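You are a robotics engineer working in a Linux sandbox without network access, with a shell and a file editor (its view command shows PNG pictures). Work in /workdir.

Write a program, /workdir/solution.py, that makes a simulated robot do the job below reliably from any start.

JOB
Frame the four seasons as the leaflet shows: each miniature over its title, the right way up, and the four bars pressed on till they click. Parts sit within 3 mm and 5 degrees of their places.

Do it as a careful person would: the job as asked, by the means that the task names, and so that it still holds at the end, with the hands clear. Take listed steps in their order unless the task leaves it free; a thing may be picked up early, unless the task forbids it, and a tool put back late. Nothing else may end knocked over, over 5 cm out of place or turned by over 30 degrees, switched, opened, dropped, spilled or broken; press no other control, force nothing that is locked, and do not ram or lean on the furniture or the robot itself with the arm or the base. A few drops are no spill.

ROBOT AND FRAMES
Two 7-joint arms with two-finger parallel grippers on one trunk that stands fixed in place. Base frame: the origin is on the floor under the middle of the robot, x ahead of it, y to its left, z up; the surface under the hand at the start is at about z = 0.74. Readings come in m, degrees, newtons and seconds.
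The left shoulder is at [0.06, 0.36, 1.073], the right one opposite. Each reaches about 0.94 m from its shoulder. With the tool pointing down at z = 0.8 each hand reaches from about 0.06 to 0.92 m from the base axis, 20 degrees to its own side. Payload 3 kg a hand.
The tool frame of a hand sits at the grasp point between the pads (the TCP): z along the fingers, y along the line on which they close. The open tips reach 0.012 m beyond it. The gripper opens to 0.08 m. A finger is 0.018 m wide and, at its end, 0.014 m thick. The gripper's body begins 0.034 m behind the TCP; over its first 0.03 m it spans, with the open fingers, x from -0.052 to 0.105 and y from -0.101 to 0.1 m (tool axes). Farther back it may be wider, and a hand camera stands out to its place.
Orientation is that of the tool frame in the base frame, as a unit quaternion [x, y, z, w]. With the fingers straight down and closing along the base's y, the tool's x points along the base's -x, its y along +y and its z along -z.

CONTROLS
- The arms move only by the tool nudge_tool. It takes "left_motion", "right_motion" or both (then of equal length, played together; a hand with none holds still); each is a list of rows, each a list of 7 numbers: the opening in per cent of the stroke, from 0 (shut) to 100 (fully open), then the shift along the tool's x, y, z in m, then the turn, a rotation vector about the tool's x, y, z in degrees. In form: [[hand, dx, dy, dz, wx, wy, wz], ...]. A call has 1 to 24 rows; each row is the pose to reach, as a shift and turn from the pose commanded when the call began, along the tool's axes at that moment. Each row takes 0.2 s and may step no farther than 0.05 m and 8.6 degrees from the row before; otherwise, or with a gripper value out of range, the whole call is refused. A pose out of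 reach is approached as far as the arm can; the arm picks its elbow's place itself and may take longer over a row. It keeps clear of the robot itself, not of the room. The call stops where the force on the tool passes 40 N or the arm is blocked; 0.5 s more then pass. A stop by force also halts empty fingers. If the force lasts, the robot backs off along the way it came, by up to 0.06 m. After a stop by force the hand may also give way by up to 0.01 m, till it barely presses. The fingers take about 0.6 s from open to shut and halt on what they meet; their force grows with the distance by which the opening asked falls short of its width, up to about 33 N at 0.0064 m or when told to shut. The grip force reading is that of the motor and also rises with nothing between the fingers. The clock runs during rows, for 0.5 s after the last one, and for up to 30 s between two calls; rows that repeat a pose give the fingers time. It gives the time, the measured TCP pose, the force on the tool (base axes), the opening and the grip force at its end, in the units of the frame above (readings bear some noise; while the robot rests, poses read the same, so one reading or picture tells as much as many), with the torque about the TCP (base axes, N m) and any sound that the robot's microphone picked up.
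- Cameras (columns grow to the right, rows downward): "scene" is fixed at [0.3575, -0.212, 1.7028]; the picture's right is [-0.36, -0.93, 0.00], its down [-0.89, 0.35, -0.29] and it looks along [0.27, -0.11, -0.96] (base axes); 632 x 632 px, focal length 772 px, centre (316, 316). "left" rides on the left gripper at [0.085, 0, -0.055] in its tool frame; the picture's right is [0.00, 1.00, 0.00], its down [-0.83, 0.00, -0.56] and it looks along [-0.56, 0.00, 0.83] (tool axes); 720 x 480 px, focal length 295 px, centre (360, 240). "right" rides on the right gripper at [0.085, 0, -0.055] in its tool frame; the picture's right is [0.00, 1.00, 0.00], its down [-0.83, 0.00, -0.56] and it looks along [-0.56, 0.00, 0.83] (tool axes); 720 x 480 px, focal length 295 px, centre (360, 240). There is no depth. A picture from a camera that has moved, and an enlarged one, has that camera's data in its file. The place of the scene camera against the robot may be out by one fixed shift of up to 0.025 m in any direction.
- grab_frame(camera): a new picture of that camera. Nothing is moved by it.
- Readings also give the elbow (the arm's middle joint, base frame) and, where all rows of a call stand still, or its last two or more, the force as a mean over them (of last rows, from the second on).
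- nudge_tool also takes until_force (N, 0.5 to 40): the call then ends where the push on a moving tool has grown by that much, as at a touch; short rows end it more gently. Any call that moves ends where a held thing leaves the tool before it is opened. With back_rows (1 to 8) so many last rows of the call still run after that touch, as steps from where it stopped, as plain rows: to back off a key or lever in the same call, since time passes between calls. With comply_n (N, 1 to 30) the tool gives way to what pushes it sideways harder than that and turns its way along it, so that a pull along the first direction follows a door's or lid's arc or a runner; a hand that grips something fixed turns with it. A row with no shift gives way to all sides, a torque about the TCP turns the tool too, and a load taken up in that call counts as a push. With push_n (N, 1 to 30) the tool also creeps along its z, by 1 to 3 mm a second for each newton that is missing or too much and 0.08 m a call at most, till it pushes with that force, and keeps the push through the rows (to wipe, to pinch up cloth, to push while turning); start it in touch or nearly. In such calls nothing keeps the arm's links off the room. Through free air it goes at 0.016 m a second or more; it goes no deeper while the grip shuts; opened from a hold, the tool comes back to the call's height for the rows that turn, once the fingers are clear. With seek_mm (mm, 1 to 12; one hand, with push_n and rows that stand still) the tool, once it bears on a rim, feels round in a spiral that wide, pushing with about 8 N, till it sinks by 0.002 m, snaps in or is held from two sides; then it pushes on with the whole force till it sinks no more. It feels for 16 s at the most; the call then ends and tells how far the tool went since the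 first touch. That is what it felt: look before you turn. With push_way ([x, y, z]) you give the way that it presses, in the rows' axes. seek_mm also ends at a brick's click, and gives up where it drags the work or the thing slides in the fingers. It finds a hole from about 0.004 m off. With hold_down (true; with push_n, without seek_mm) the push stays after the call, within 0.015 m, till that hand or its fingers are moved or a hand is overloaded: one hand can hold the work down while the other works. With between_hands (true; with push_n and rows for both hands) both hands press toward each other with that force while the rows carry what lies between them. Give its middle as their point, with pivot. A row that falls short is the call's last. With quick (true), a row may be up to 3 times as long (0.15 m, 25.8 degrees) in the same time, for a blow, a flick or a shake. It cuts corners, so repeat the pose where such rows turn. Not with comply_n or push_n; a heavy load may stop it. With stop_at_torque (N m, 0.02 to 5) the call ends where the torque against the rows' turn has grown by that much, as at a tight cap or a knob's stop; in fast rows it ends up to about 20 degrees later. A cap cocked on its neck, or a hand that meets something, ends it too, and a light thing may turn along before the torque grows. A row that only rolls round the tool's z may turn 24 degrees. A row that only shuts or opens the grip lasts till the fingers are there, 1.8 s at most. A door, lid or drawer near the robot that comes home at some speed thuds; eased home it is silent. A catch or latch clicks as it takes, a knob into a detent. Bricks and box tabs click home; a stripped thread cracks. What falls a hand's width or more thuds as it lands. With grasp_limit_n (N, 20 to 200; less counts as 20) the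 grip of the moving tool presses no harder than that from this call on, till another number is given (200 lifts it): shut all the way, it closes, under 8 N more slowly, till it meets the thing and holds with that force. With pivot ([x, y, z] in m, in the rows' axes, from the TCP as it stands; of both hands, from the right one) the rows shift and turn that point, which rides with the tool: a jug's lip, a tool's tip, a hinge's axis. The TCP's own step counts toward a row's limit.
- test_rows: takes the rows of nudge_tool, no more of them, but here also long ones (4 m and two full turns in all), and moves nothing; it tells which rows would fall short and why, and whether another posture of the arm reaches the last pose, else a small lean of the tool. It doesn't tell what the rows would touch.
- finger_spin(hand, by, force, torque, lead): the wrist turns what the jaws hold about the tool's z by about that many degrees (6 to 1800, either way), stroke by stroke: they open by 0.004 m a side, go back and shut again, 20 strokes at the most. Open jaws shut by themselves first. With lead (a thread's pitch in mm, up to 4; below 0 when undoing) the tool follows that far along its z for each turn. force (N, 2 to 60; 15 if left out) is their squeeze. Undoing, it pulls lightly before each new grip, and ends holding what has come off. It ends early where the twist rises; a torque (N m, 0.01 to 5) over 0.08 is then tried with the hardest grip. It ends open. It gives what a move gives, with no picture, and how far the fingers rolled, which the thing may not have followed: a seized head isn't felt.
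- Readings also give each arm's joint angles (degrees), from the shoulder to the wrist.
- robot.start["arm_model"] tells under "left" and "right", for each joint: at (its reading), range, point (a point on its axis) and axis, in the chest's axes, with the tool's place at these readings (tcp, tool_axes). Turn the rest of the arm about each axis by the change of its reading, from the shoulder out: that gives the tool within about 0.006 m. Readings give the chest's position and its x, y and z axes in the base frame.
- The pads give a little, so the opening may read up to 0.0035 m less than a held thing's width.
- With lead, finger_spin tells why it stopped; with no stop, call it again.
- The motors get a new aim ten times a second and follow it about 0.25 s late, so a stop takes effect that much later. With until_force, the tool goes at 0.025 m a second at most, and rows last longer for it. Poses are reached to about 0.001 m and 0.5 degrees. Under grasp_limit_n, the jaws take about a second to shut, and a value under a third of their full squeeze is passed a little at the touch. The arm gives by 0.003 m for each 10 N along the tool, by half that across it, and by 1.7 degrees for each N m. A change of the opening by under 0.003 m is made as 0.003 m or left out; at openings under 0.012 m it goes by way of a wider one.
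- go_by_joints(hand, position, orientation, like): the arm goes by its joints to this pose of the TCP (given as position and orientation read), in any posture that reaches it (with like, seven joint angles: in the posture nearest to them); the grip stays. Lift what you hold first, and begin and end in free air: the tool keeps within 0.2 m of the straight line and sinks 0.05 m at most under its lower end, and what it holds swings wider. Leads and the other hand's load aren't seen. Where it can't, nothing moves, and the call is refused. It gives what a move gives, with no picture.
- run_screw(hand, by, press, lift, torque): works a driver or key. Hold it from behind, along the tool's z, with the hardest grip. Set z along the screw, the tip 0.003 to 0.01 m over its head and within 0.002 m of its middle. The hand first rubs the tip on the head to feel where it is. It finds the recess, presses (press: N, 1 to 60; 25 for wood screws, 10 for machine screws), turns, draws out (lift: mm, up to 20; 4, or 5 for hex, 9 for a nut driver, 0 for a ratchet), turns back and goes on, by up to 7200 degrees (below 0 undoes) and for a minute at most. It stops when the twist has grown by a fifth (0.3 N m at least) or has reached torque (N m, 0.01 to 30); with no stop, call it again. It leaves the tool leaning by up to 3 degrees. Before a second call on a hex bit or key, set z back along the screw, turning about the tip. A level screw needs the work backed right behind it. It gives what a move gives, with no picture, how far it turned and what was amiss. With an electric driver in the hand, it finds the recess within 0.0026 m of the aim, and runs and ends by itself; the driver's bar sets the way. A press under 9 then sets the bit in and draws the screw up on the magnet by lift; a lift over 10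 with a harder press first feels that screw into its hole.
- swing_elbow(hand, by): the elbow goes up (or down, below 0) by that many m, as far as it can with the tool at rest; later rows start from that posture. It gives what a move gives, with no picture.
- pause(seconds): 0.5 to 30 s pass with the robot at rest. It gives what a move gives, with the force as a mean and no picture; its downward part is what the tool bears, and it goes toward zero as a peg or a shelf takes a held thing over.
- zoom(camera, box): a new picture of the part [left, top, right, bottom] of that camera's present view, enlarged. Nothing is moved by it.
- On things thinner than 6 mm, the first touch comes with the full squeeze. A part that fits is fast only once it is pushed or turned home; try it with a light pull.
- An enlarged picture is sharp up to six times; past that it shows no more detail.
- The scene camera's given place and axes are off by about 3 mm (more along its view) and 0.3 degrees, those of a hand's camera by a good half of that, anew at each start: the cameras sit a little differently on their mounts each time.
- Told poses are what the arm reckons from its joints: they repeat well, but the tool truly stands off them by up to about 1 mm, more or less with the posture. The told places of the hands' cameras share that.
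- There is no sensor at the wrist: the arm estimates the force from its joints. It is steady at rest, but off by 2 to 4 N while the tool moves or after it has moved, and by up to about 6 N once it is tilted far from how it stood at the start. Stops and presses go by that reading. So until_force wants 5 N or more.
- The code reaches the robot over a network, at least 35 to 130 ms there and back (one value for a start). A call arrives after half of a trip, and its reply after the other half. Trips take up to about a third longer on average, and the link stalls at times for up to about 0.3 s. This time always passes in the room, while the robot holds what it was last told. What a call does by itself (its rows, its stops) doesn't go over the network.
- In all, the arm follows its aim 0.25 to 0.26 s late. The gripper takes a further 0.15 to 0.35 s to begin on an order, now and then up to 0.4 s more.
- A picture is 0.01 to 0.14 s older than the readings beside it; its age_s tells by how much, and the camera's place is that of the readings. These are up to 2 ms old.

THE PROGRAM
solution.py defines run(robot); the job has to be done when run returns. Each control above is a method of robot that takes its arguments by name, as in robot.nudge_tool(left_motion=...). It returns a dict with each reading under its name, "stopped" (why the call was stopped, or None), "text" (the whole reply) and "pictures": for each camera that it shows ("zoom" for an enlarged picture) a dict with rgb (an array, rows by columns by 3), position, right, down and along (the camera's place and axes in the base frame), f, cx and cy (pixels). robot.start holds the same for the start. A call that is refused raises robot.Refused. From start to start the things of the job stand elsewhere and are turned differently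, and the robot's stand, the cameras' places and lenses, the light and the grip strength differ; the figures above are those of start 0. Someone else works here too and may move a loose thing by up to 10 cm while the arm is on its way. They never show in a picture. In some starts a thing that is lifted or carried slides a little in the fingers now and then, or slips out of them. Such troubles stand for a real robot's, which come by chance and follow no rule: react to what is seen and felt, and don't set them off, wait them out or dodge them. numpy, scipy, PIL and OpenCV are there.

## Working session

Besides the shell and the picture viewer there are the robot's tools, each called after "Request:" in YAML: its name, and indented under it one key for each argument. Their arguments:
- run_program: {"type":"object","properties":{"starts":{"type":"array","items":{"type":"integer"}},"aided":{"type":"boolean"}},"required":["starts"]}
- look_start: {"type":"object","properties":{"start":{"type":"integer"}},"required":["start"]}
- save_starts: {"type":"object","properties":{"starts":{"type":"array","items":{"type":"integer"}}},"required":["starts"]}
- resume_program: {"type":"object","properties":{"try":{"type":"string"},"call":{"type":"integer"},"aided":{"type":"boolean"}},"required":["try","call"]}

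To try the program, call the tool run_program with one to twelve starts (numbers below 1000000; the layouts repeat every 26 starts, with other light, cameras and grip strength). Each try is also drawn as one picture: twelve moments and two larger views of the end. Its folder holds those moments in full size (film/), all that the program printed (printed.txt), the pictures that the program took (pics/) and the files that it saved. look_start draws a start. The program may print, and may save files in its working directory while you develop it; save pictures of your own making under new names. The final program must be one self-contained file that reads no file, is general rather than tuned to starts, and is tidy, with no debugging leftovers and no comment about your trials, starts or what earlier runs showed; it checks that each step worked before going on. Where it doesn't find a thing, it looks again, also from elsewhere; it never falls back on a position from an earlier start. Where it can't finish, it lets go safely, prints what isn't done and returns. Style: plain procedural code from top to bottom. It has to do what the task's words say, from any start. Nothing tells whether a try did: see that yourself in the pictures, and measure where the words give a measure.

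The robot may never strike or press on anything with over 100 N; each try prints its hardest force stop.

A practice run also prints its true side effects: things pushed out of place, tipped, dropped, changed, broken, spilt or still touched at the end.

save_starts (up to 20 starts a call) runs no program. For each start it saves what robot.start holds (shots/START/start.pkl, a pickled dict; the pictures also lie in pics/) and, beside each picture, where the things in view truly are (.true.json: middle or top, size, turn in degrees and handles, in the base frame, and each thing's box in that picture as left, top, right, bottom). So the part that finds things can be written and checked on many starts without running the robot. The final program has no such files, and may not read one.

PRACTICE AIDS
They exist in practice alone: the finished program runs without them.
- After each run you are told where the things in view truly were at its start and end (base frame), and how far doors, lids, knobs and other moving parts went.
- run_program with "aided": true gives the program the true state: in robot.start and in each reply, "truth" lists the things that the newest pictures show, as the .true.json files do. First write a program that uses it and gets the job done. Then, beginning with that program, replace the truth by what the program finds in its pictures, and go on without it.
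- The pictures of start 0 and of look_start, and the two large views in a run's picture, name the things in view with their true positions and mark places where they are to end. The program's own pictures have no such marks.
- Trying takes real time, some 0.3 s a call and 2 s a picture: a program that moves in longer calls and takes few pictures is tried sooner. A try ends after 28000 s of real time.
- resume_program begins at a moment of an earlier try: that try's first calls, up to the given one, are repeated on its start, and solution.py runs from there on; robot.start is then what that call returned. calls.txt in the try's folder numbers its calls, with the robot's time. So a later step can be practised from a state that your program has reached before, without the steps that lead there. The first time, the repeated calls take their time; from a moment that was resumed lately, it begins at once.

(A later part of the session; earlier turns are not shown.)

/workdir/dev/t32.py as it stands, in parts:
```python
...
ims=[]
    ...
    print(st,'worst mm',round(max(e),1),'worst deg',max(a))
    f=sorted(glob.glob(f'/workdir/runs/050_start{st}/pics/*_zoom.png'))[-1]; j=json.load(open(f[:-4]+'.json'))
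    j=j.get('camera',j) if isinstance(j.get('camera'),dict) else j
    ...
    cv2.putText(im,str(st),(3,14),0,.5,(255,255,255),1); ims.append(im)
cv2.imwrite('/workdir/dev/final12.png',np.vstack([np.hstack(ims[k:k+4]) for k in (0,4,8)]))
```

View /workdir/dev/final12.png

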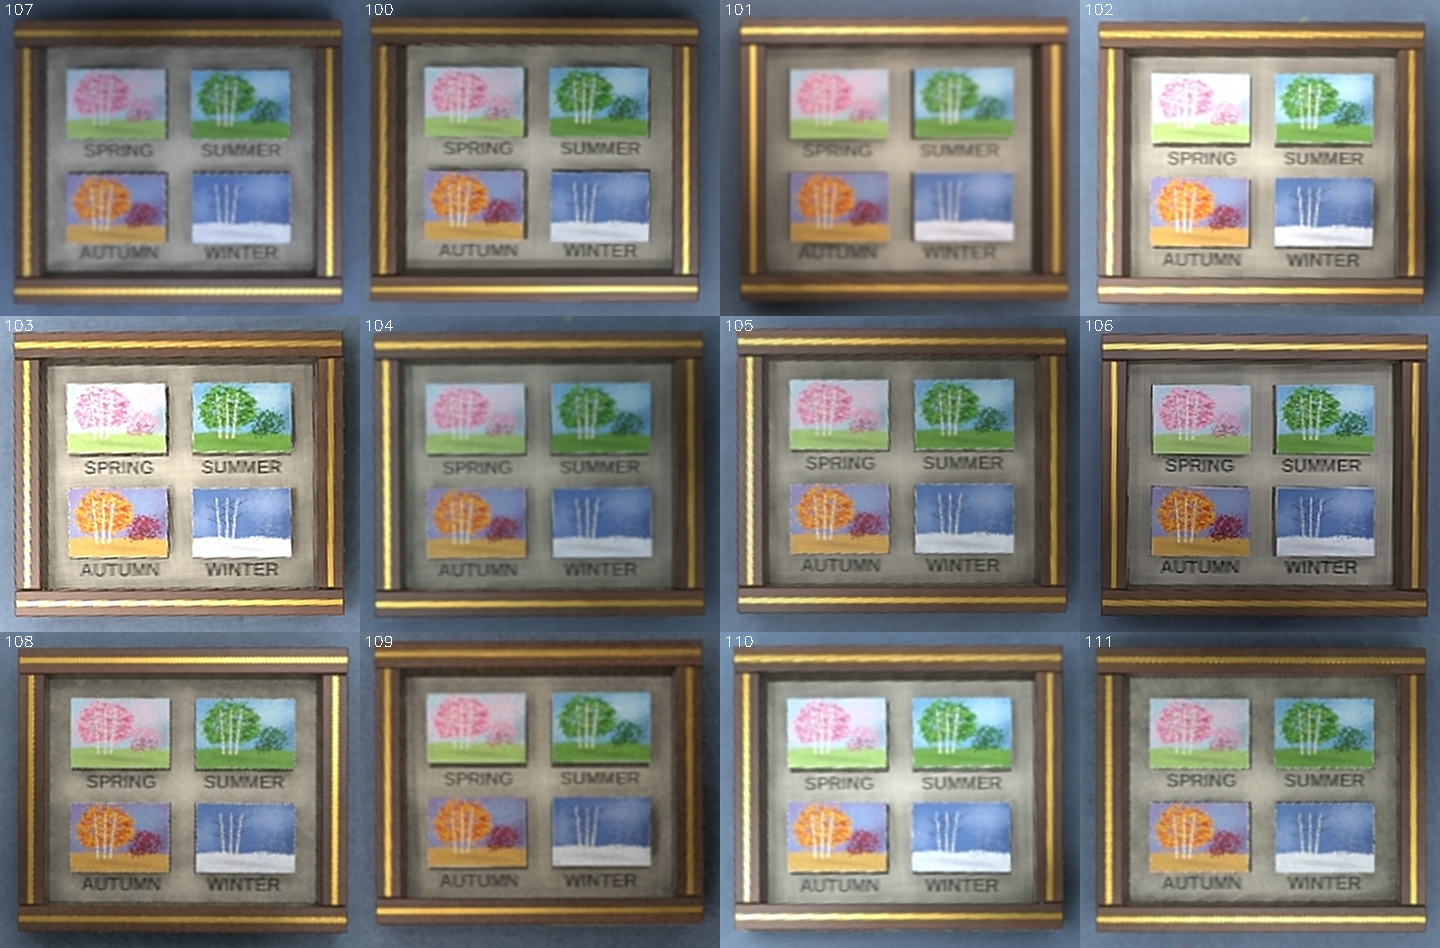

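Request:
run_program:
  starts: [112,113,114,115,116,117,118]

```text
start 112: the program ran to its end; ended at 596 s after 310 calls; force stops 0; side effects: none; picture: runs/051_start112/film.png
truly, at the start (base frame, m): frame backboard middle [0.602, -0.305, 0.752], turned -88.0 degrees; autumn miniature middle [0.424, -0.451, 0.748], turned -37.0 degrees; winter miniature middle [0.604, -0.491, 0.748], turned 14.0 degrees; spring miniature middle [0.687, -0.507, 0.748], turned -86.0 degrees; summer miniature middle [0.786, -0.533, 0.748], turned 113.0 degrees; long frame bar middle [0.735, -0.25, 0.752], turned -87.0 degrees; short frame bar middle [0.603, -0.158, 0.752], turned 85.0 degrees; long frame bar middle [0.792, -0.301, 0.752], turned -82.0 degrees; short frame bar middle [0.646, -0.062, 0.752], turned -73.0 degrees; rinsing grid middle [0.565, 0.012, 0.767], turned 90.0 degrees; yellow rinsing cup middle [0.565, 0.095, 0.762], turned 90.0 degrees; rinsing grid middle [0.653, 0.012, 0.767], turned 90.0 degrees; blue rinsing cup middle [0.653, 0.095, 0.762], turned 90.0 degrees; rinsing grid middle [0.741, 0.012, 0.767], turned 90.0 degrees; red rinsing cup middle [0.741, 0.095, 0.762], turned 90.0 degrees; brush washer base middle [0.625, 0.25, 0.758], turned -90.0 degrees
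truly, at the end (base frame, m): frame backboard middle [0.602, -0.305, 0.752], turned -88.0 degrees; autumn miniature middle [0.568, -0.263, 0.762], turned -88.0 degrees; winter miniature middle [0.571, -0.349, 0.762], turned -88.0 degrees; spring miniature middle [0.64, -0.26, 0.762], turned -87.0 degrees; summer miniature middle [0.643, -0.346, 0.762], turned -88.0 degrees; long frame bar middle [0.515, -0.309, 0.766], turned -88.0 degrees; short frame bar middle [0.598, -0.202, 0.766], turned 92.0 degrees; long frame bar middle [0.69, -0.302, 0.766], turned 92.0 degrees; short frame bar middle [0.607, -0.408, 0.766], turned -88.0 degrees; red ringed brush middle [0.62, 0.383, 0.761], turned -90.0 degrees; yellow ringed brush middle [0.62, 0.414, 0.761], turned -90.0 degrees; brush washer base middle [0.625, 0.25, 0.758], turned -90.0 degrees; brush rest middle [0.62, 0.46, 0.751], turned -90.0 degrees; yellow rinsing cup middle [0.565, 0.095, 0.762], turned 90.0 degrees
Looking again: the summer is no longer where it was.
The four seasons are framed.

start 113: the program ran to its end; ended at 620 s after 308 calls; force stops 0; side effects: none; picture: runs/051_start113/film.png
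truly, at the start (base frame, m): frame backboard middle [0.692, -0.203, 0.752], turned -83.0 degrees; autumn miniature middle [0.526, -0.425, 0.748], turned 113.0 degrees; winter miniature middle [0.654, -0.419, 0.748], turned 71.0 degrees; spring miniature middle [0.782, -0.424, 0.748], turned -100.0 degrees; summer miniature middle [0.876, -0.448, 0.748], turned 60.0 degrees; long frame bar middle [0.834, -0.196, 0.752], turned -94.0 degrees; short frame bar middle [0.698, -0.032, 0.752], turned -94.0 degrees; long frame bar middle [0.896, -0.214, 0.752], turned -88.0 degrees; short frame bar middle [0.721, 0.025, 0.752], turned -89.0 degrees; rinsing grid middle [0.665, 0.112, 0.767], turned 90.0 degrees; rinsing grid middle [0.753, 0.112, 0.767], turned 90.0 degrees; yellow rinsing cup middle [0.665, 0.195, 0.762], turned 90.0 degrees; blue rinsing cup middle [0.753, 0.195, 0.762], turned 90.0 degrees; rinsing grid middle [0.841, 0.112, 0.767], turned 90.0 degrees; red rinsing cup middle [0.841, 0.195, 0.762], turned 90.0 degrees; black thumb nut middle [0.87, 0.265, 0.748], turned 90.0 degrees
truly, at the end (base frame, m): frame backboard middle [0.691, -0.203, 0.752], turned -83.0 degrees; autumn miniature middle [0.653, -0.164, 0.762], turned -83.0 degrees; winter miniature middle [0.663, -0.25, 0.762], turned -83.0 degrees; spring miniature middle [0.725, -0.156, 0.762], turned -83.0 degrees; summer miniature middle [0.735, -0.241, 0.762], turned -83.0 degrees; long frame bar middle [0.604, -0.214, 0.766], turned -83.0 degrees; short frame bar middle [0.679, -0.101, 0.766], turned -83.0 degrees; long frame bar middle [0.779, -0.193, 0.766], turned -83.0 degrees; short frame bar middle [0.704, -0.306, 0.766], turned -83.0 degrees; yellow rinsing cup middle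 [0.665, 0.195, 0.762], turned 90.0 degrees
The four seasons are framed.

start 114: the program ran to its end; ended at 533 s after 281 calls; force stops 0; side effects: none; picture: runs/051_start114/film.png
truly, at the start (base frame, m): frame backboard middle [0.665, -0.2, 0.752], turned -90.0 degrees; autumn miniature middle [0.451, -0.276, 0.748], turned -178.0 degrees; winter miniature middle [0.65, -0.384, 0.748], turned -157.0 degrees; spring miniature middle [0.756, -0.413, 0.748], turned -110.0 degrees; summer miniature middle [0.836, -0.372, 0.748], turned 94.0 degrees; long frame bar middle [0.794, -0.202, 0.752], turned -92.0 degrees; short frame bar middle [0.679, -0.038, 0.752], turned -87.0 degrees; long frame bar middle [0.836, -0.137, 0.752], turned -90.0 degrees; short frame bar middle [0.536, 0.051, 0.752], turned 88.0 degrees; rinsing grid middle [0.615, 0.112, 0.767], turned 90.0 degrees; rinsing grid middle [0.703, 0.112, 0.767], turned 90.0 degrees; yellow rinsing cup middle [0.615, 0.195, 0.762], turned 90.0 degrees; blue rinsing cup middle [0.703, 0.195, 0.762], turned 90.0 degrees; rinsing grid middle [0.791, 0.112, 0.767], turned 90.0 degrees; red rinsing cup middle [0.791, 0.195, 0.762], turned 90.0 degrees; black thumb nut middle [0.82, 0.265, 0.748], turned 90.0 degrees
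truly, at the end (base frame, m): frame backboard middle [0.665, -0.2, 0.752], turned -90.0 degrees; autumn miniature middle [0.632, -0.157, 0.762], turned -90.0 degrees; winter miniature middle [0.632, -0.243, 0.762], turned -90.0 degrees; spring miniature middle [0.704, -0.156, 0.762], turned -90.0 degrees; summer miniature middle [0.704, -0.243, 0.762], turned -90.0 degrees; long frame bar middle [0.577, -0.2, 0.766], turned -90.0 degrees; short frame bar middle [0.664, -0.097, 0.766], turned -90.0 degrees; long frame bar middle [0.753, -0.199, 0.766], turned -90.0 degrees; short frame bar middle [0.665, -0.303, 0.766], turned 90.0 degrees; yellow rinsing cup middle [0.615, 0.195, 0.762], turned 90.0 degrees; brush washer base middle [0.675, 0.35, 0.758], turned -90.0 degrees; red ringed brush middle [0.67, 0.483, 0.761], turned -90.0 degrees; yellow ringed brush middle [0.67, 0.514, 0.761], turned -90.0 degrees
The four seasons are framed.

start 115: the program ran to its end; ended at 722 s after 381 calls; force stops 0; side effects: none; picture: runs/051_start115/film.png
truly, at the start (base frame, m): frame backboard middle [0.671, -0.185, 0.752], turned -87.0 degrees; autumn miniature middle [0.453, -0.198, 0.748], turned -109.0 degrees; winter miniature middle [0.65, -0.391, 0.748], turned -39.0 degrees; spring miniature middle [0.754, -0.432, 0.748], turned -96.0 degrees; summer miniature middle [0.829, -0.412, 0.748], turned 87.0 degrees; long frame bar middle [0.812, -0.191, 0.752], turned -89.0 degrees; short frame bar middle [0.633, -0.029, 0.752], turned -86.0 degrees; long frame bar middle [0.853, -0.21, 0.752], turned -90.0 degrees; short frame bar middle [0.728, 0.037, 0.752], turned -107.0 degrees; rinsing grid middle [0.615, 0.112, 0.767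], turned 90.0 degrees; yellow rinsing cup middle [0.615, 0.195, 0.762], turned 90.0 degrees; rinsing grid middle [0.703, 0.112, 0.767], turned 90.0 degrees; blue rinsing cup middle [0.703, 0.195, 0.762], turned 90.0 degrees; rinsing grid middle [0.791, 0.112, 0.767], turned 90.0 degrees; red rinsing cup middle [0.791, 0.195, 0.762], turned 90.0 degrees; brush washer base middle [0.675, 0.35, 0.758], turned -90.0 degrees
truly, at the end (base frame, m): frame backboard middle [0.671, -0.185, 0.752], turned -87.0 degrees; autumn miniature middle [0.636, -0.144, 0.762], turned -87.0 degrees; winter miniature middle [0.641, -0.23, 0.762], turned -87.0 degrees; spring miniature middle [0.708, -0.14, 0.762], turned -86.0 degrees; summer miniature middle [0.713, -0.225, 0.762], turned -87.0 degrees; long frame bar middle [0.583, -0.19, 0.766], turned -87.0 degrees; short frame bar middle [0.665, -0.082, 0.766], turned -87.0 degrees; long frame bar middle [0.759, -0.18, 0.766], turned 93.0 degrees; short frame bar middle [0.677, -0.288, 0.766], turned -87.0 degrees; yellow rinsing cup middle [0.615, 0.195, 0.762], turned 90.0 degrees; brush washer base middle [0.675, 0.35, 0.758], turned -90.0 degrees; red ringed brush middle [0.67, 0.482, 0.761], turned -90.0 degrees; yellow ringed brush middle [0.67, 0.513, 0.761], turned -90.0 degrees
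Looking again: a move was stopped: stopped in row 8 (right hand): the held thing left the tool; the commanded pose is now the measured one.
Looking again: a move was stopped: stopped in row 7 (right hand): the held thing left the tool; the commanded pose is now the measured one.
Looking again: a move was stopped: stopped in row 5 (right hand): the held thing left the tool; the commanded pose is now the measured one.
The four seasons are framed.

start 116: the program ran to its end; ended at 559 s after 284 calls; force stops 0; side effects: none; picture: runs/051_start116/film.png
truly, at the start (base frame, m): frame backboard middle [0.59, -0.176, 0.752], turned -5.0 degrees; autumn miniature middle [0.464, -0.393, 0.748], turned 149.0 degrees; winter miniature middle [0.583, -0.377, 0.748], turned -64.0 degrees; spring miniature middle [0.681, -0.382, 0.748], turned -65.0 degrees; summer miniature middle [0.771, -0.388, 0.748], turned 82.0 degrees; long frame bar middle [0.763, -0.164, 0.752], turned -89.0 degrees; short frame bar middle [0.562, -0.019, 0.752], turned -77.0 degrees; long frame bar middle [0.803, -0.21, 0.752], turned -90.0 degrees; short frame bar middle [0.65, 0.048, 0.752], turned 81.0 degrees; rinsing grid middle [0.565, 0.112, 0.767], turned 90.0 degrees; yellow rinsing cup middle [0.565, 0.195, 0.762], turned 90.0 degrees; rinsing grid middle [0.653, 0.112, 0.767], turned 90.0 degrees; blue rinsing cup middle [0.653, 0.195, 0.762], turned 90.0 degrees; rinsing grid middle [0.741, 0.112, 0.767], turned 90.0 degrees; red rinsing cup middle [0.741, 0.195, 0.762], turned 90.0 degrees; brush washer base middle [0.625, 0.35, 0.758], turned -90.0 degrees
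truly, at the end (base frame, m): frame backboard middle [0.59, -0.177, 0.752], turned -5.0 degrees; autumn miniature middle [0.545, -0.205, 0.762], turned -5.0 degrees; winter miniature middle [0.631, -0.213, 0.762], turned -5.0 degrees; spring miniature middle [0.551, -0.134, 0.762], turned -5.0 degrees; summer miniature middle [0.637, -0.141, 0.762], turned -5.0 degrees; long frame bar middle [0.582, -0.264, 0.766], turned -5.0 degrees; short frame bar middle [0.488, -0.168, 0.766], turned -5.0 degrees; long frame bar middle [0.598, -0.089, 0.766], turned 175.0 degrees; short frame bar middle [0.693, -0.186, 0.766], turned 175.0 degrees; yellow rinsing cup middle [0.565, 0.195, 0.762], turned 90.0 degrees; brush washer base middle [0.625, 0.35, 0.758], turned -90.0 degrees; red ringed brush middle [0.62, 0.483, 0.761], turned -90.0 degrees; yellow ringed brush middle [0.62, 0.514, 0.761], turned -90.0 degrees; blue rinsing cup middle [0.653, 0.195, 0.762], turned 90.0 degrees; rinsing grid middle [0.565, 0.112, 0.767], turned 90.0 degrees
The four seasons are framed.

start 117: the program ran to its end; ended at 669 s after 323 calls; force stops 0; side effects: none; picture: runs/051_start117/film.png
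truly, at the start (base frame, m): frame backboard middle [0.653, -0.186, 0.752], turned -95.0 degrees; autumn miniature middle [0.579, -0.359, 0.748], turned -78.0 degrees; winter miniature middle [0.657, -0.42, 0.748], turned 79.0 degrees; spring miniature middle [0.792, -0.468, 0.748], turned -24.0 degrees; summer miniature middle [0.824, -0.291, 0.748], turned 86.0 degrees; long frame bar middle [0.837, -0.11, 0.752], turned -88.0 degrees; short frame bar middle [0.718, -0.031, 0.752], turned -93.0 degrees; long frame bar middle [0.876, -0.209, 0.752], turned -90.0 degrees; short frame bar middle [0.676, 0.023, 0.752], turned -93.0 degrees; rinsing grid middle [0.665, 0.112, 0.767], turned 90.0 degrees; yellow rinsing cup middle [0.665, 0.195, 0.762], turned 90.0 degrees
truly, at the end (base frame, m): frame backboard middle [0.653, -0.186, 0.752], turned -95.0 degrees; autumn miniature middle [0.624, -0.141, 0.762], turned -95.0 degrees; winter miniature middle [0.616, -0.225, 0.762], turned -95.0 degrees; spring miniature middle [0.695, -0.146, 0.762], turned -95.0 degrees; summer miniature middle [0.688, -0.231, 0.762], turned -95.0 degrees; long frame bar middle [0.565, -0.179, 0.766], turned -95.0 degrees; short frame bar middle [0.644, -0.288, 0.766], turned -95.0 degrees; long frame bar middle [0.74, -0.193, 0.766], turned -95.0 degrees; short frame bar middle [0.661, -0.083, 0.766], turned -95.0 degrees; yellow rinsing cup middle [0.665, 0.195, 0.762], turned 90.0 degrees
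Looking again: a long bar is not in sight.
The four seasons are framed.

start 118: the program ran to its end; ended at 736 s after 388 calls; force stops 0; side effects: none; picture: runs/051_start118/film.png
truly, at the start (base frame, m): frame backboard middle [0.621, -0.228, 0.752], turned -173.0 degrees; autumn miniature middle [0.669, -0.466, 0.748], turned 64.0 degrees; winter miniature middle [0.795, -0.474, 0.748], turned 10.0 degrees; spring miniature middle [0.799, -0.373, 0.748], turned -105.0 degrees; summer miniature middle [0.904, -0.451, 0.748], turned 65.0 degrees; long frame bar middle [0.817, -0.199, 0.752], turned -86.0 degrees; short frame bar middle [0.639, -0.055, 0.752], turned -118.0 degrees; long frame bar middle [0.879, -0.239, 0.752], turned -84.0 degrees; short frame bar middle [0.703, 0.027, 0.752], turned -94.0 degrees; rinsing grid middle [0.665, 0.112, 0.767], turned 90.0 degrees; yellow rinsing cup middle [0.665, 0.195, 0.762], turned 90.0 degrees; rinsing grid middle [0.753, 0.112, 0.767], turned 90.0 degrees; blue rinsing cup middle [0.753, 0.195, 0.762], turned 90.0 degrees
truly, at the end (base frame, m): frame backboard middle [0.621, -0.229, 0.752], turned -173.0 degrees; autumn miniature middle [0.659, -0.191, 0.762], turned -173.0 degrees; winter miniature middle [0.574, -0.201, 0.762], turned -173.0 degrees; spring miniature middle [0.668, -0.262, 0.762], turned -173.0 degrees; summer miniature middle [0.583, -0.273, 0.762], turned -173.0 degrees; long frame bar middle [0.61, -0.141, 0.766], turned 7.0 degrees; short frame bar middle [0.519, -0.241, 0.766], turned -173.0 degrees; long frame bar middle [0.632, -0.316, 0.766], turned -173.0 degrees; short frame bar middle [0.723, -0.216, 0.766], turned -173.0 degrees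; yellow rinsing cup middle [0.665, 0.195, 0.762], turned 90.0 degrees
Looking again: the long bar is no longer where it was.
The four seasons are framed.
```

Request:
run_program:
  starts: [119,120,121,122,123,124,125]

```text
start 119: the program ran to its end; ended at 629 s after 338 calls; force stops 0; side effects: none; picture: runs/052_start119/film.png
truly, at the start (base frame, m): frame backboard middle [0.569, -0.196, 0.752], turned -83.0 degrees; autumn miniature middle [0.448, -0.395, 0.748], turned 156.0 degrees; winter miniature middle [0.645, -0.374, 0.748], turned -69.0 degrees; spring miniature middle [0.626, -0.482, 0.748], turned 160.0 degrees; summer miniature middle [0.766, -0.473, 0.748], turned -164.0 degrees; long frame bar middle [0.738, -0.203, 0.752], turned -102.0 degrees; short frame bar middle [0.605, -0.042, 0.752], turned -90.0 degrees; long frame bar middle [0.804, -0.272, 0.752], turned -90.0 degrees; short frame bar middle [0.666, 0.028, 0.752], turned -76.0 degrees; rinsing grid middle [0.565, 0.112, 0.767], turned 90.0 degrees; rinsing grid middle [0.653, 0.112, 0.767], turned 90.0 degrees; yellow rinsing cup middle [0.565, 0.195, 0.762], turned 90.0 degrees; blue rinsing cup middle [0.653, 0.195, 0.762], turned 90.0 degrees; rinsing grid middle [0.741, 0.112, 0.767], turned 90.0 degrees; red rinsing cup middle [0.741, 0.195, 0.762], turned 90.0 degrees; black thumb nut middle [0.77, 0.265, 0.748], turned 90.0 degrees
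truly, at the end (base frame, m): frame backboard middle [0.569, -0.196, 0.752], turned -83.0 degrees; autumn miniature middle [0.532, -0.157, 0.762], turned -83.0 degrees; winter miniature middle [0.542, -0.243, 0.762], turned -83.0 degrees; spring miniature middle [0.603, -0.148, 0.762], turned -83.0 degrees; summer miniature middle [0.613, -0.233, 0.762], turned -83.0 degrees; long frame bar middle [0.482, -0.206, 0.766], turned -83.0 degrees; short frame bar middle [0.557, -0.093, 0.766], turned -83.0 degrees; long frame bar middle [0.657, -0.185, 0.766], turned -83.0 degrees; short frame bar middle [0.581, -0.298, 0.766], turned -83.0 degrees; yellow rinsing cup middle [0.565, 0.195, 0.762], turned 90.0 degrees; brush washer base middle [0.625, 0.35, 0.758], turned -90.0 degrees; red ringed brush middle [0.62, 0.482, 0.761], turned -90.0 degrees; yellow ringed brush middle [0.62, 0.513, 0.761], turned -90.0 degrees; blue rinsing cup middle [0.653, 0.195, 0.762], turned 90.0 degrees; rinsing grid middle [0.565, 0.112, 0.767], turned 90.0 degrees
The four seasons are framed.

start 120: the program ran to its end; ended at 761 s after 406 calls; force stops 0; side effects: none; picture: runs/052_start120/film.png
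truly, at the start (base frame, m): frame backboard middle [0.635, -0.296, 0.752], turned 13.0 degrees; autumn miniature middle [0.441, -0.397, 0.748], turned -142.0 degrees; winter miniature middle [0.569, -0.502, 0.748], turned -57.0 degrees; spring miniature middle [0.726, -0.502, 0.748], turned -108.0 degrees; summer miniature middle [0.809, -0.457, 0.748], turned 94.0 degrees; long frame bar middle [0.811, -0.221, 0.752], turned -92.0 degrees; short frame bar middle [0.673, -0.106, 0.752], turned -99.0 degrees; long frame bar middle [0.853, -0.26, 0.752], turned -90.0 degrees; short frame bar middle [0.606, -0.024, 0.752], turned -100.0 degrees; rinsing grid middle [0.615, 0.062, 0.767], turned 90.0 degrees; rinsing grid middle [0.703, 0.062, 0.767], turned 90.0 degrees; yellow rinsing cup middle [0.615, 0.145, 0.762], turned 90.0 degrees; blue rinsing cup middle [0.703, 0.145, 0.762], turned 90.0 degrees; rinsing grid middle [0.791, 0.062, 0.767], turned 90.0 degrees; red rinsing cup middle [0.791, 0.145, 0.762], turned 90.0 degrees; black thumb nut middle [0.82, 0.215, 0.748], turned 90.0 degrees
truly, at the end (base frame, m): frame backboard middle [0.635, -0.296, 0.752], turned 12.0 degrees; autumn miniature middle [0.6, -0.337, 0.762], turned 12.0 degrees; winter miniature middle [0.684, -0.32, 0.762], turned 12.0 degrees; spring miniature middle [0.585, -0.267, 0.762], turned 13.0 degrees; summer miniature middle [0.668, -0.249, 0.762], turned 12.0 degrees; long frame bar middle [0.616, -0.21, 0.766], turned -168.0 degrees; short frame bar middle [0.534, -0.318, 0.766], turned 12.0 degrees; long frame bar middle [0.654, -0.382, 0.766], turned -168.0 degrees; short frame bar middle [0.736, -0.274, 0.766], turned 12.0 degrees; red ringed brush middle [0.67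, 0.433, 0.761], turned -90.0 degrees; yellow ringed brush middle [0.67, 0.464, 0.761], turned -90.0 degrees; brush washer base middle [0.675, 0.3, 0.758], turned -90.0 degrees; yellow rinsing cup middle [0.615, 0.145, 0.762], turned 90.0 degrees
Looking again: the summer is no longer where it was.
The four seasons are framed.

start 121: the program ran to its end; ended at 638 s after 324 calls; force stops 0; side effects: none; picture: runs/052_start121/film.png
truly, at the start (base frame, m): frame backboard middle [0.555, -0.202, 0.752], turned -6.0 degrees; autumn miniature middle [0.539, -0.426, 0.748], turned -127.0 degrees; winter miniature middle [0.636, -0.392, 0.748], turned 89.0 degrees; spring miniature middle [0.745, -0.48, 0.748], turned -99.0 degrees; summer miniature middle [0.734, -0.385, 0.748], turned -35.0 degrees; long frame bar middle [0.759, -0.181, 0.752], turned -99.0 degrees; short frame bar middle [0.595, -0.038, 0.752], turned -85.0 degrees; long frame bar middle [0.828, -0.187, 0.752], turned -88.0 degrees; short frame bar middle [0.617, 0.024, 0.752], turned -76.0 degrees; rinsing grid middle [0.615, 0.112, 0.767], turned 90.0 degrees; yellow rinsing cup middle [0.615, 0.195, 0.762], turned 90.0 degrees; rinsing grid middle [0.703, 0.112, 0.767], turned 90.0 degrees; blue rinsing cup middle [0.703, 0.195, 0.762], turned 90.0 degrees; rinsing grid middle [0.791, 0.112, 0.767], turned 90.0 degrees; red rinsing cup middle [0.791, 0.195, 0.762], turned 90.0 degrees
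truly, at the end (base frame, m): frame backboard middle [0.555, -0.202, 0.752], turned -6.0 degrees; autumn miniature middle [0.509, -0.23, 0.762], turned -6.0 degrees; winter miniature middle [0.594, -0.239, 0.762], turned -6.0 degrees; spring miniature middle [0.517, -0.159, 0.762], turned -6.0 degrees; summer miniature middle [0.603, -0.168, 0.762], turned -6.0 degrees; long frame bar middle [0.546, -0.29, 0.766], turned 174.0 degrees; short frame bar middle [0.453, -0.191, 0.766], turned -6.0 degrees; long frame bar middle [0.565, -0.115, 0.766], turned -6.0 degrees; short frame bar middle [0.658, -0.213, 0.766], turned -6.0 degrees; yellow rinsing cup middle [0.615, 0.195, 0.762], turned 90.0 degrees; brush washer base middle [0.675, 0.35, 0.758], turned -90.0 degrees; red ringed brush middle [0.67, 0.483, 0.761], turned -90.0 degrees; yellow ringed brush middle [0.67, 0.514, 0.761], turned -90.0 degrees
Looking again: the spring is no longer where it was.
The four seasons are framed.

start 122: the program ran to its end; ended at 612 s after 320 calls; force stops 0; side effects: none; picture: runs/052_start122/film.png
truly, at the start (base frame, m): frame backboard middle [0.641, -0.215, 0.752], turned -87.0 degrees; autumn miniature middle [0.464, -0.327, 0.748], turned -76.0 degrees; winter miniature middle [0.647, -0.377, 0.748], turned -173.0 degrees; spring miniature middle [0.751, -0.411, 0.748], turned 65.0 degrees; summer miniature middle [0.834, -0.379, 0.748], turned 98.0 degrees; long frame bar middle [0.801, -0.148, 0.752], turned -84.0 degrees; short frame bar middle [0.605, -0.025, 0.752], turned -76.0 degrees; long frame bar middle [0.853, -0.21, 0.752], turned -90.0 degrees; short frame bar middle [0.629, 0.057, 0.752], turned -87.0 degrees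; rinsing grid middle [0.615, 0.112, 0.767], turned 90.0 degrees; yellow rinsing cup middle [0.615, 0.195, 0.762], turned 90.0 degrees; rinsing grid middle [0.703, 0.112, 0.767], turned 90.0 degrees; blue rinsing cup middle [0.703, 0.195, 0.762], turned 90.0 degrees; rinsing grid middle [0.791, 0.112, 0.767], turned 90.0 degrees; red rinsing cup middle [0.791, 0.195, 0.762], turned 90.0 degrees
truly, at the end (base frame, m): frame backboard middle [0.641, -0.215, 0.752], turned -87.0 degrees; autumn miniature middle [0.607, -0.173, 0.762], turned -87.0 degrees; winter miniature middle [0.611, -0.259, 0.762], turned -87.0 degrees; spring miniature middle [0.678, -0.171, 0.762], turned -87.0 degrees; summer miniature middle [0.683, -0.256, 0.762], turned -87.0 degrees; long frame bar middle [0.553, -0.219, 0.766], turned -87.0 degrees; short frame bar middle [0.636, -0.112, 0.766], turned -87.0 degrees; long frame bar middle [0.729, -0.211, 0.766], turned -87.0 degrees; short frame bar middle [0.646, -0.318, 0.766], turned -87.0 degrees; yellow rinsing cup middle [0.615, 0.195, 0.762], turned 90.0 degrees; brush washer base middle [0.675, 0.35, 0.758], turned -90.0 degrees; red ringed brush middle [0.67, 0.482, 0.761], turned -90.0 degrees; yellow ringed brush middle [0.67, 0.513, 0.761], turned -90.0 degrees
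The four seasons are framed.

start 123: the program ran to its end; ended at 621 s after 324 calls; force stops 0; side effects: none; picture: runs/052_start123/film.png
truly, at the start (base frame, m): frame backboard middle [0.569, -0.226, 0.752], turned -12.0 degrees; autumn miniature middle [0.475, -0.389, 0.748], turned -171.0 degrees; winter miniature middle [0.607, -0.407, 0.748], turned 73.0 degrees; spring miniature middle [0.707, -0.395, 0.748], turned -168.0 degrees; summer miniature middle [0.785, -0.38, 0.748], turned 95.0 degrees; long frame bar middle [0.758, -0.164, 0.752], turned -94.0 degrees; short frame bar middle [0.56, -0.045, 0.752], turned 99.0 degrees; long frame bar middle [0.808, -0.215, 0.752], turned -90.0 degrees; short frame bar middle [0.679, 0.037, 0.752], turned -98.0 degrees; rinsing grid middle [0.565, 0.112, 0.767], turned 90.0 degrees; yellow rinsing cup middle [0.565, 0.195, 0.762], turned 90.0 degrees; rinsing grid middle [0.653, 0.112, 0.767], turned 90.0 degrees; blue rinsing cup middle [0.653, 0.195, 0.762], turned 90.0 degrees
truly, at the end (base frame, m): frame backboard middle [0.569, -0.226, 0.752], turned -12.0 degrees; autumn miniature middle [0.52, -0.249, 0.762], turned -12.0 degrees; winter miniature middle [0.604, -0.268, 0.762], turned -12.0 degrees; spring miniature middle [0.535, -0.18, 0.762], turned -12.0 degrees; summer miniature middle [0.619, -0.197, 0.762], turned -12.0 degrees; long frame bar middle [0.551, -0.312, 0.766], turned 168.0 degrees; short frame bar middle [0.468, -0.205, 0.766], turned 168.0 degrees; long frame bar middle [0.587, -0.14, 0.766], turned -12.0 degrees; short frame bar middle [0.67, -0.248, 0.766], turned -12.0 degrees; yellow rinsing cup middle [0.565, 0.195, 0.762], turned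 90.0 degrees; brush washer base middle [0.625, 0.35, 0.758], turned -90.0 degrees; red ringed brush middle [0.62, 0.483, 0.761], turned -90.0 degrees; yellow ringed brush middle [0.62, 0.514, 0.761], turned -90.0 degrees; blue rinsing cup middle [0.653, 0.195, 0.762], turned 90.0 degrees; rinsing grid middle [0.565, 0.112, 0.767], turned 90.0 degrees
Looking again: the long bar is no longer where it was.
The four seasons are framed.

start 124: the program ran to its end; ended at 734 s after 374 calls; force stops 0; side effects: none; picture: runs/052_start124/film.png
truly, at the start (base frame, m): frame backboard middle [0.603, -0.19, 0.752], turned -87.0 degrees; autumn miniature middle [0.553, -0.408, 0.748], turned 155.0 degrees; winter miniature middle [0.65, -0.408, 0.748], turned -115.0 degrees; spring miniature middle [0.741, -0.424, 0.748], turned -104.0 degrees; summer miniature middle [0.817, -0.427, 0.748], turned 97.0 degrees; long frame bar middle [0.762, -0.213, 0.752], turned -85.0 degrees; short frame bar middle [0.638, -0.047, 0.752], turned -88.0 degrees; long frame bar middle [0.829, -0.203, 0.752], turned -94.0 degrees; short frame bar middle [0.652, 0.014, 0.752], turned -92.0 degrees; rinsing grid middle [0.615, 0.112, 0.767], turned 90.0 degrees; rinsing grid middle [0.703, 0.112, 0.767], turned 90.0 degrees; yellow rinsing cup middle [0.615, 0.195, 0.762], turned 90.0 degrees; blue rinsing cup middle [0.703, 0.195, 0.762], turned 90.0 degrees; rinsing grid middle [0.791, 0.112, 0.767], turned 90.0 degrees; red rinsing cup middle [0.791, 0.195, 0.762], turned 90.0 degrees; black thumb nut middle [0.82, 0.265, 0.748], turned 90.0 degrees
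truly, at the end (base frame, m): frame backboard middle [0.603, -0.19, 0.752], turned -87.0 degrees; autumn miniature middle [0.568, -0.149, 0.762], turned -87.0 degrees; winter miniature middle [0.573, -0.235, 0.762], turned -87.0 degrees; spring miniature middle [0.64, -0.145, 0.762], turned -87.0 degrees; summer miniature middle [0.644, -0.23, 0.762], turned -87.0 degrees; long frame bar middle [0.515, -0.194, 0.766], turned -87.0 degrees; short frame bar middle [0.598, -0.087, 0.766], turned -87.0 degrees; long frame bar middle [0.691, -0.185, 0.766], turned 93.0 degrees; short frame bar middle [0.608, -0.293, 0.766], turned -87.0 degrees; yellow rinsing cup middle [0.615, 0.195, 0.762], turned 90.0 degrees; brush washer base middle [0.675, 0.35, 0.758], turned -90.0 degrees; red ringed brush middle [0.67, 0.483, 0.761], turned -90.0 degrees
Looking again: the spring is no longer where it was.
The four seasons are framed.

start 125: the program ran to its end; ended at 572 s after 297 calls; force stops 0; side effects: none; picture: runs/052_start125/film.png
truly, at the start (base frame, m): frame backboard middle [0.62, -0.198, 0.752], turned -97.0 degrees; autumn miniature middle [0.584, -0.412, 0.748], turned -179.0 degrees; winter miniature middle [0.692, -0.4, 0.748], turned 103.0 degrees; spring miniature middle [0.789, -0.477, 0.748], turned -79.0 degrees; summer miniature middle [0.825, -0.361, 0.748], turned -169.0 degrees; long frame bar middle [0.786, -0.086, 0.752], turned -97.0 degrees; short frame bar middle [0.655, -0.042, 0.752], turned -90.0 degrees; long frame bar middle [0.847, -0.188, 0.752], turned -89.0 degrees; short frame bar middle [0.645, 0.036, 0.752], turned -93.0 degrees; rinsing grid middle [0.615, 0.112, 0.767], turned 90.0 degrees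; yellow rinsing cup middle [0.615, 0.195, 0.762], turned 90.0 degrees; rinsing grid middle [0.703, 0.112, 0.767], turned 90.0 degrees; blue rinsing cup middle [0.703, 0.195, 0.762], turned 90.0 degrees; rinsing grid middle [0.791, 0.112, 0.767], turned 90.0 degrees; red rinsing cup middle [0.791, 0.195, 0.762], turned 90.0 degrees; brush washer base middle [0.675, 0.35, 0.758], turned -90.0 degrees
truly, at the end (base frame, m): frame backboard middle [0.619, -0.197, 0.752], turned -97.0 degrees; autumn miniature middle [0.591, -0.151, 0.762], turned -97.0 degrees; winter miniature middle [0.582, -0.237, 0.762], turned -96.0 degrees; spring miniature middle [0.663, -0.159, 0.762], turned -97.0 degrees; summer miniature middle [0.653, -0.245, 0.762], turned -97.0 degrees; long frame bar middle [0.532, -0.187, 0.766], turned -97.0 degrees; short frame bar middle [0.608, -0.3, 0.766], turned -96.0 degrees; long frame bar middle [0.707, -0.207, 0.766], turned -97.0 degrees; short frame bar middle [0.631, -0.095, 0.766], turned -97.0 degrees; yellow rinsing cup middle [0.615, 0.195, 0.762], turned 90.0 degrees; brush washer base middle [0.675, 0.35, 0.758], turned -90.0 degrees; red ringed brush middle [0.67, 0.483, 0.761], turned -90.0 degrees; yellow ringed brush middle [0.67, 0.514, 0.761], turned -90.0 degrees
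The four seasons are framed.
```

```bash
cd /workdir; python - <<'E'
s=open('dev/t32.py').read()
i=s.index('T={'); j=s.index('ims=[]')
s=s[:i]+'''T={112:"602 -305 -88|568 -263 -88|571 -349 -88|640 -260 -87|643 -346 -88|515 -309 -88|598 -202 92|690 -302 92|607 -408 -88",
113:"691 -203 -83|653 -164 -83|663 -250 -83|725 -156 -83|735 -241 -83|604 -214 -83|679 -101 -83|779 -193 -83|704 -306 -83",
114:"665 -200 -90|632 -157 -90|632 -243 -90|704 -156 -90|704 -243 -90|577 -200 -90|664 -97 -90|753 -199 -90|665 -303 90",
115:"671 -185 -87|636 -144 -87|641 -230 -87|708 -140 -86|713 -225 -87|583 -190 -87|665 -82 -87|759 -180 93|677 -288 -87",
116:"590 -177 -5|545 -205 -5|631 -213 -5|551 -134 -5|637 -141 -5|582 -264 -5|488 -168 -5|598 -89 175|693 -186 175",
117:"653 -186 -95|624 -141 -95|616 -225 -95|695 -146 -95|688 -231 -95|565 -179 -95|644 -288 -95|740 -193 -95|661 -83 -95",
118:"621 -229 -173|659 -191 -173|574 -201 -173|668 -262 -173|583 -273 -173|610 -141 7|519 -241 -173|632 -316 -173|723 -216 -173",
119:"569 -196 -83|532 -157 -83|542 -243 -83|603 -148 -83|613 -233 -83|482 -206 -83|557 -93 -83|657 -185 -83|581 -298 -83",
120:"635 -296 12|600 -337 12|684 -320 12|585 -267 13|668 -249 12|616 -210 -168|534 -318 12|654 -382 -168|736 -274 12",
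121:"555 -202 -6|509 -230 -6|594 -239 -6|517 -159 -6|603 -168 -6|546 -290 174|453 -191 -6|565 -115 -6|658 -213 -6",
122:"641 -215 -87|607 -173 -87|611 -259 -87|678 -171 -87|683 -256 -87|553 -219 -87|636 -112 -87|729 -211 -87|646 -318 -87",
123:"569 -226 -12|520 -249 -12|604 -268 -12|535 -180 -12|619 -197 -12|551 -312 168|468 -205 168|587 -140 -12|670 -248 -12",
124:"603 -190 -87|568 -149 -87|573 -235 -87|640 -145 -87|644 -230 -87|515 -194 -87|598 -87 -87|691 -185 93|608 -293 -87",
125:"619 -197 -97|591 -151 -97|582 -237 -96|663 -159 -97|653 -245 -97|532 -187 -97|608 -300 -96|707 -207 -97|631 -95 -97"}
'''+s[j:]
s=s.replace('050_start','05?_start').replace("cv2.imwrite('/workdir/dev/final12.png',np.vstack([np.hstack(ims[k:k+4]) for k in (0,4,8)]))","ims.append(ims[0]*0); cv2.imwrite('/workdir/dev/final14.png',cv2.resize(np.vstack([np.hstack(ims[k:k+5]) for k in (0,5,10)]),None,fx=.8,fy=.8,interpolation=cv2.INTER_AREA))")
open('dev/t33.py','w').write(s)
E
python dev/t33.py; cmp solution.py runs/052_start125/solution.py && cmp solution.py runs/050_start100/solution.py && echo same file
echo slips; grep -c "left the tool" runs/05[012]_start*/printed.txt | grep -v ":0"; echo moved; grep -l "no longer where" runs/05[012]_start*/printed.txt | wc -l; echo other; grep -h Looking runs/05[012]_start*/printed.txt | grep -v "left the tool\|no longer where"; tail -16 solution.py
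```

```text
112 worst mm 1.4 worst deg 1.0
113 worst mm 1.0 worst deg 0.0
114 worst mm 1.0 worst deg 0.0
115 worst mm 1.2 worst deg 1.0
116 worst mm 1.3 worst deg 0.0
117 worst mm 1.2 worst deg 0.0
118 worst mm 0.7 worst deg 0.0
119 worst mm 1.1 worst deg 0.0
120 worst mm 1.0 worst deg 1.0
121 worst mm 1.2 worst deg 0.0
122 worst mm 1.4 worst deg 0.0
123 worst mm 1.1 worst deg 0.0
124 worst mm 0.9 worst deg 0.0
125 worst mm 1.7 worst deg 1.0
same file
slips
runs/050_start102/printed.txt:2
runs/050_start108/printed.txt:1
runs/050_start109/printed.txt:1
runs/050_start111/printed.txt:1
runs/051_start115/printed.txt:3
moved
10
other
Looking again: a long bar is not in sight.
            recover(world)


def run(robot):
    world = Record(robot=robot, arm=arm_model(robot.start), joints=np.array(robot.start["right_joint angles"]),
                   hand=pose_in(robot.start, "right"), left=pose_in(robot.start, "left"), width=STROKE, opening=STROKE,
                   held=None, span=None, grip=None, handled=None, caution=0.0, clicked=False,
                   frame=make_view(robot.start["pictures"]["right"], []), mount=np.eye(4), calibrated=False,
                   table=TABLE_HEIGHT, wall=AREA[2], side=AREA[2], foot=AREA[1], front=AREA[0],
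                   clutter=cKDTree(np.zeros((0, 2))), board=None, filled={}, pressed=set(), loose=[],
                   faces={}, last_seen={})
    with contextlib.suppress(Trouble):
        move_left(world, hand_pose(LEFT_REST), STROKE, 0.04)
    work(world)
    undone = [SEATS[seat][0] for seat in free_seats(world)]
    print(f"Not done: {', '.join(undone)}." if undone else "The four seasons are framed.")
```

View /workdir/dev/final14.png

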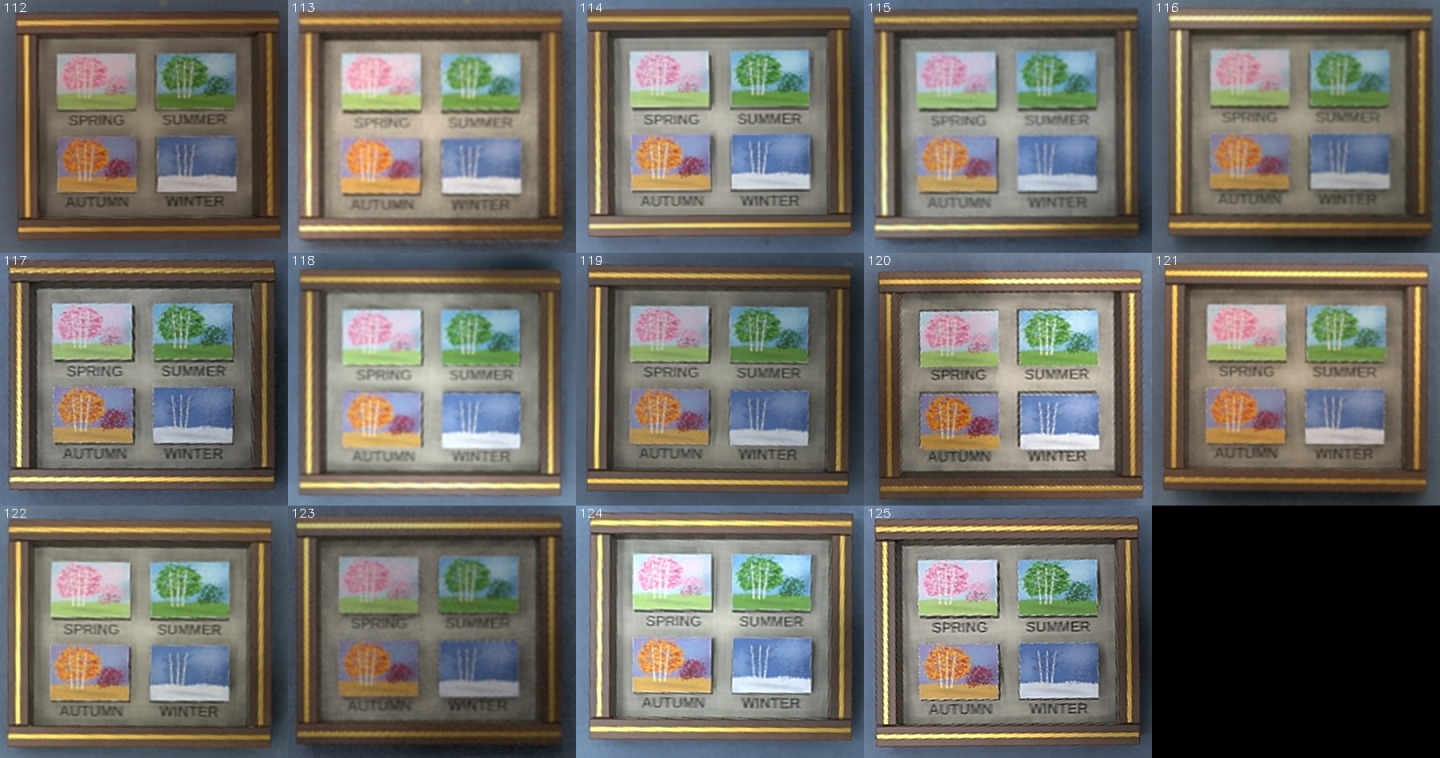

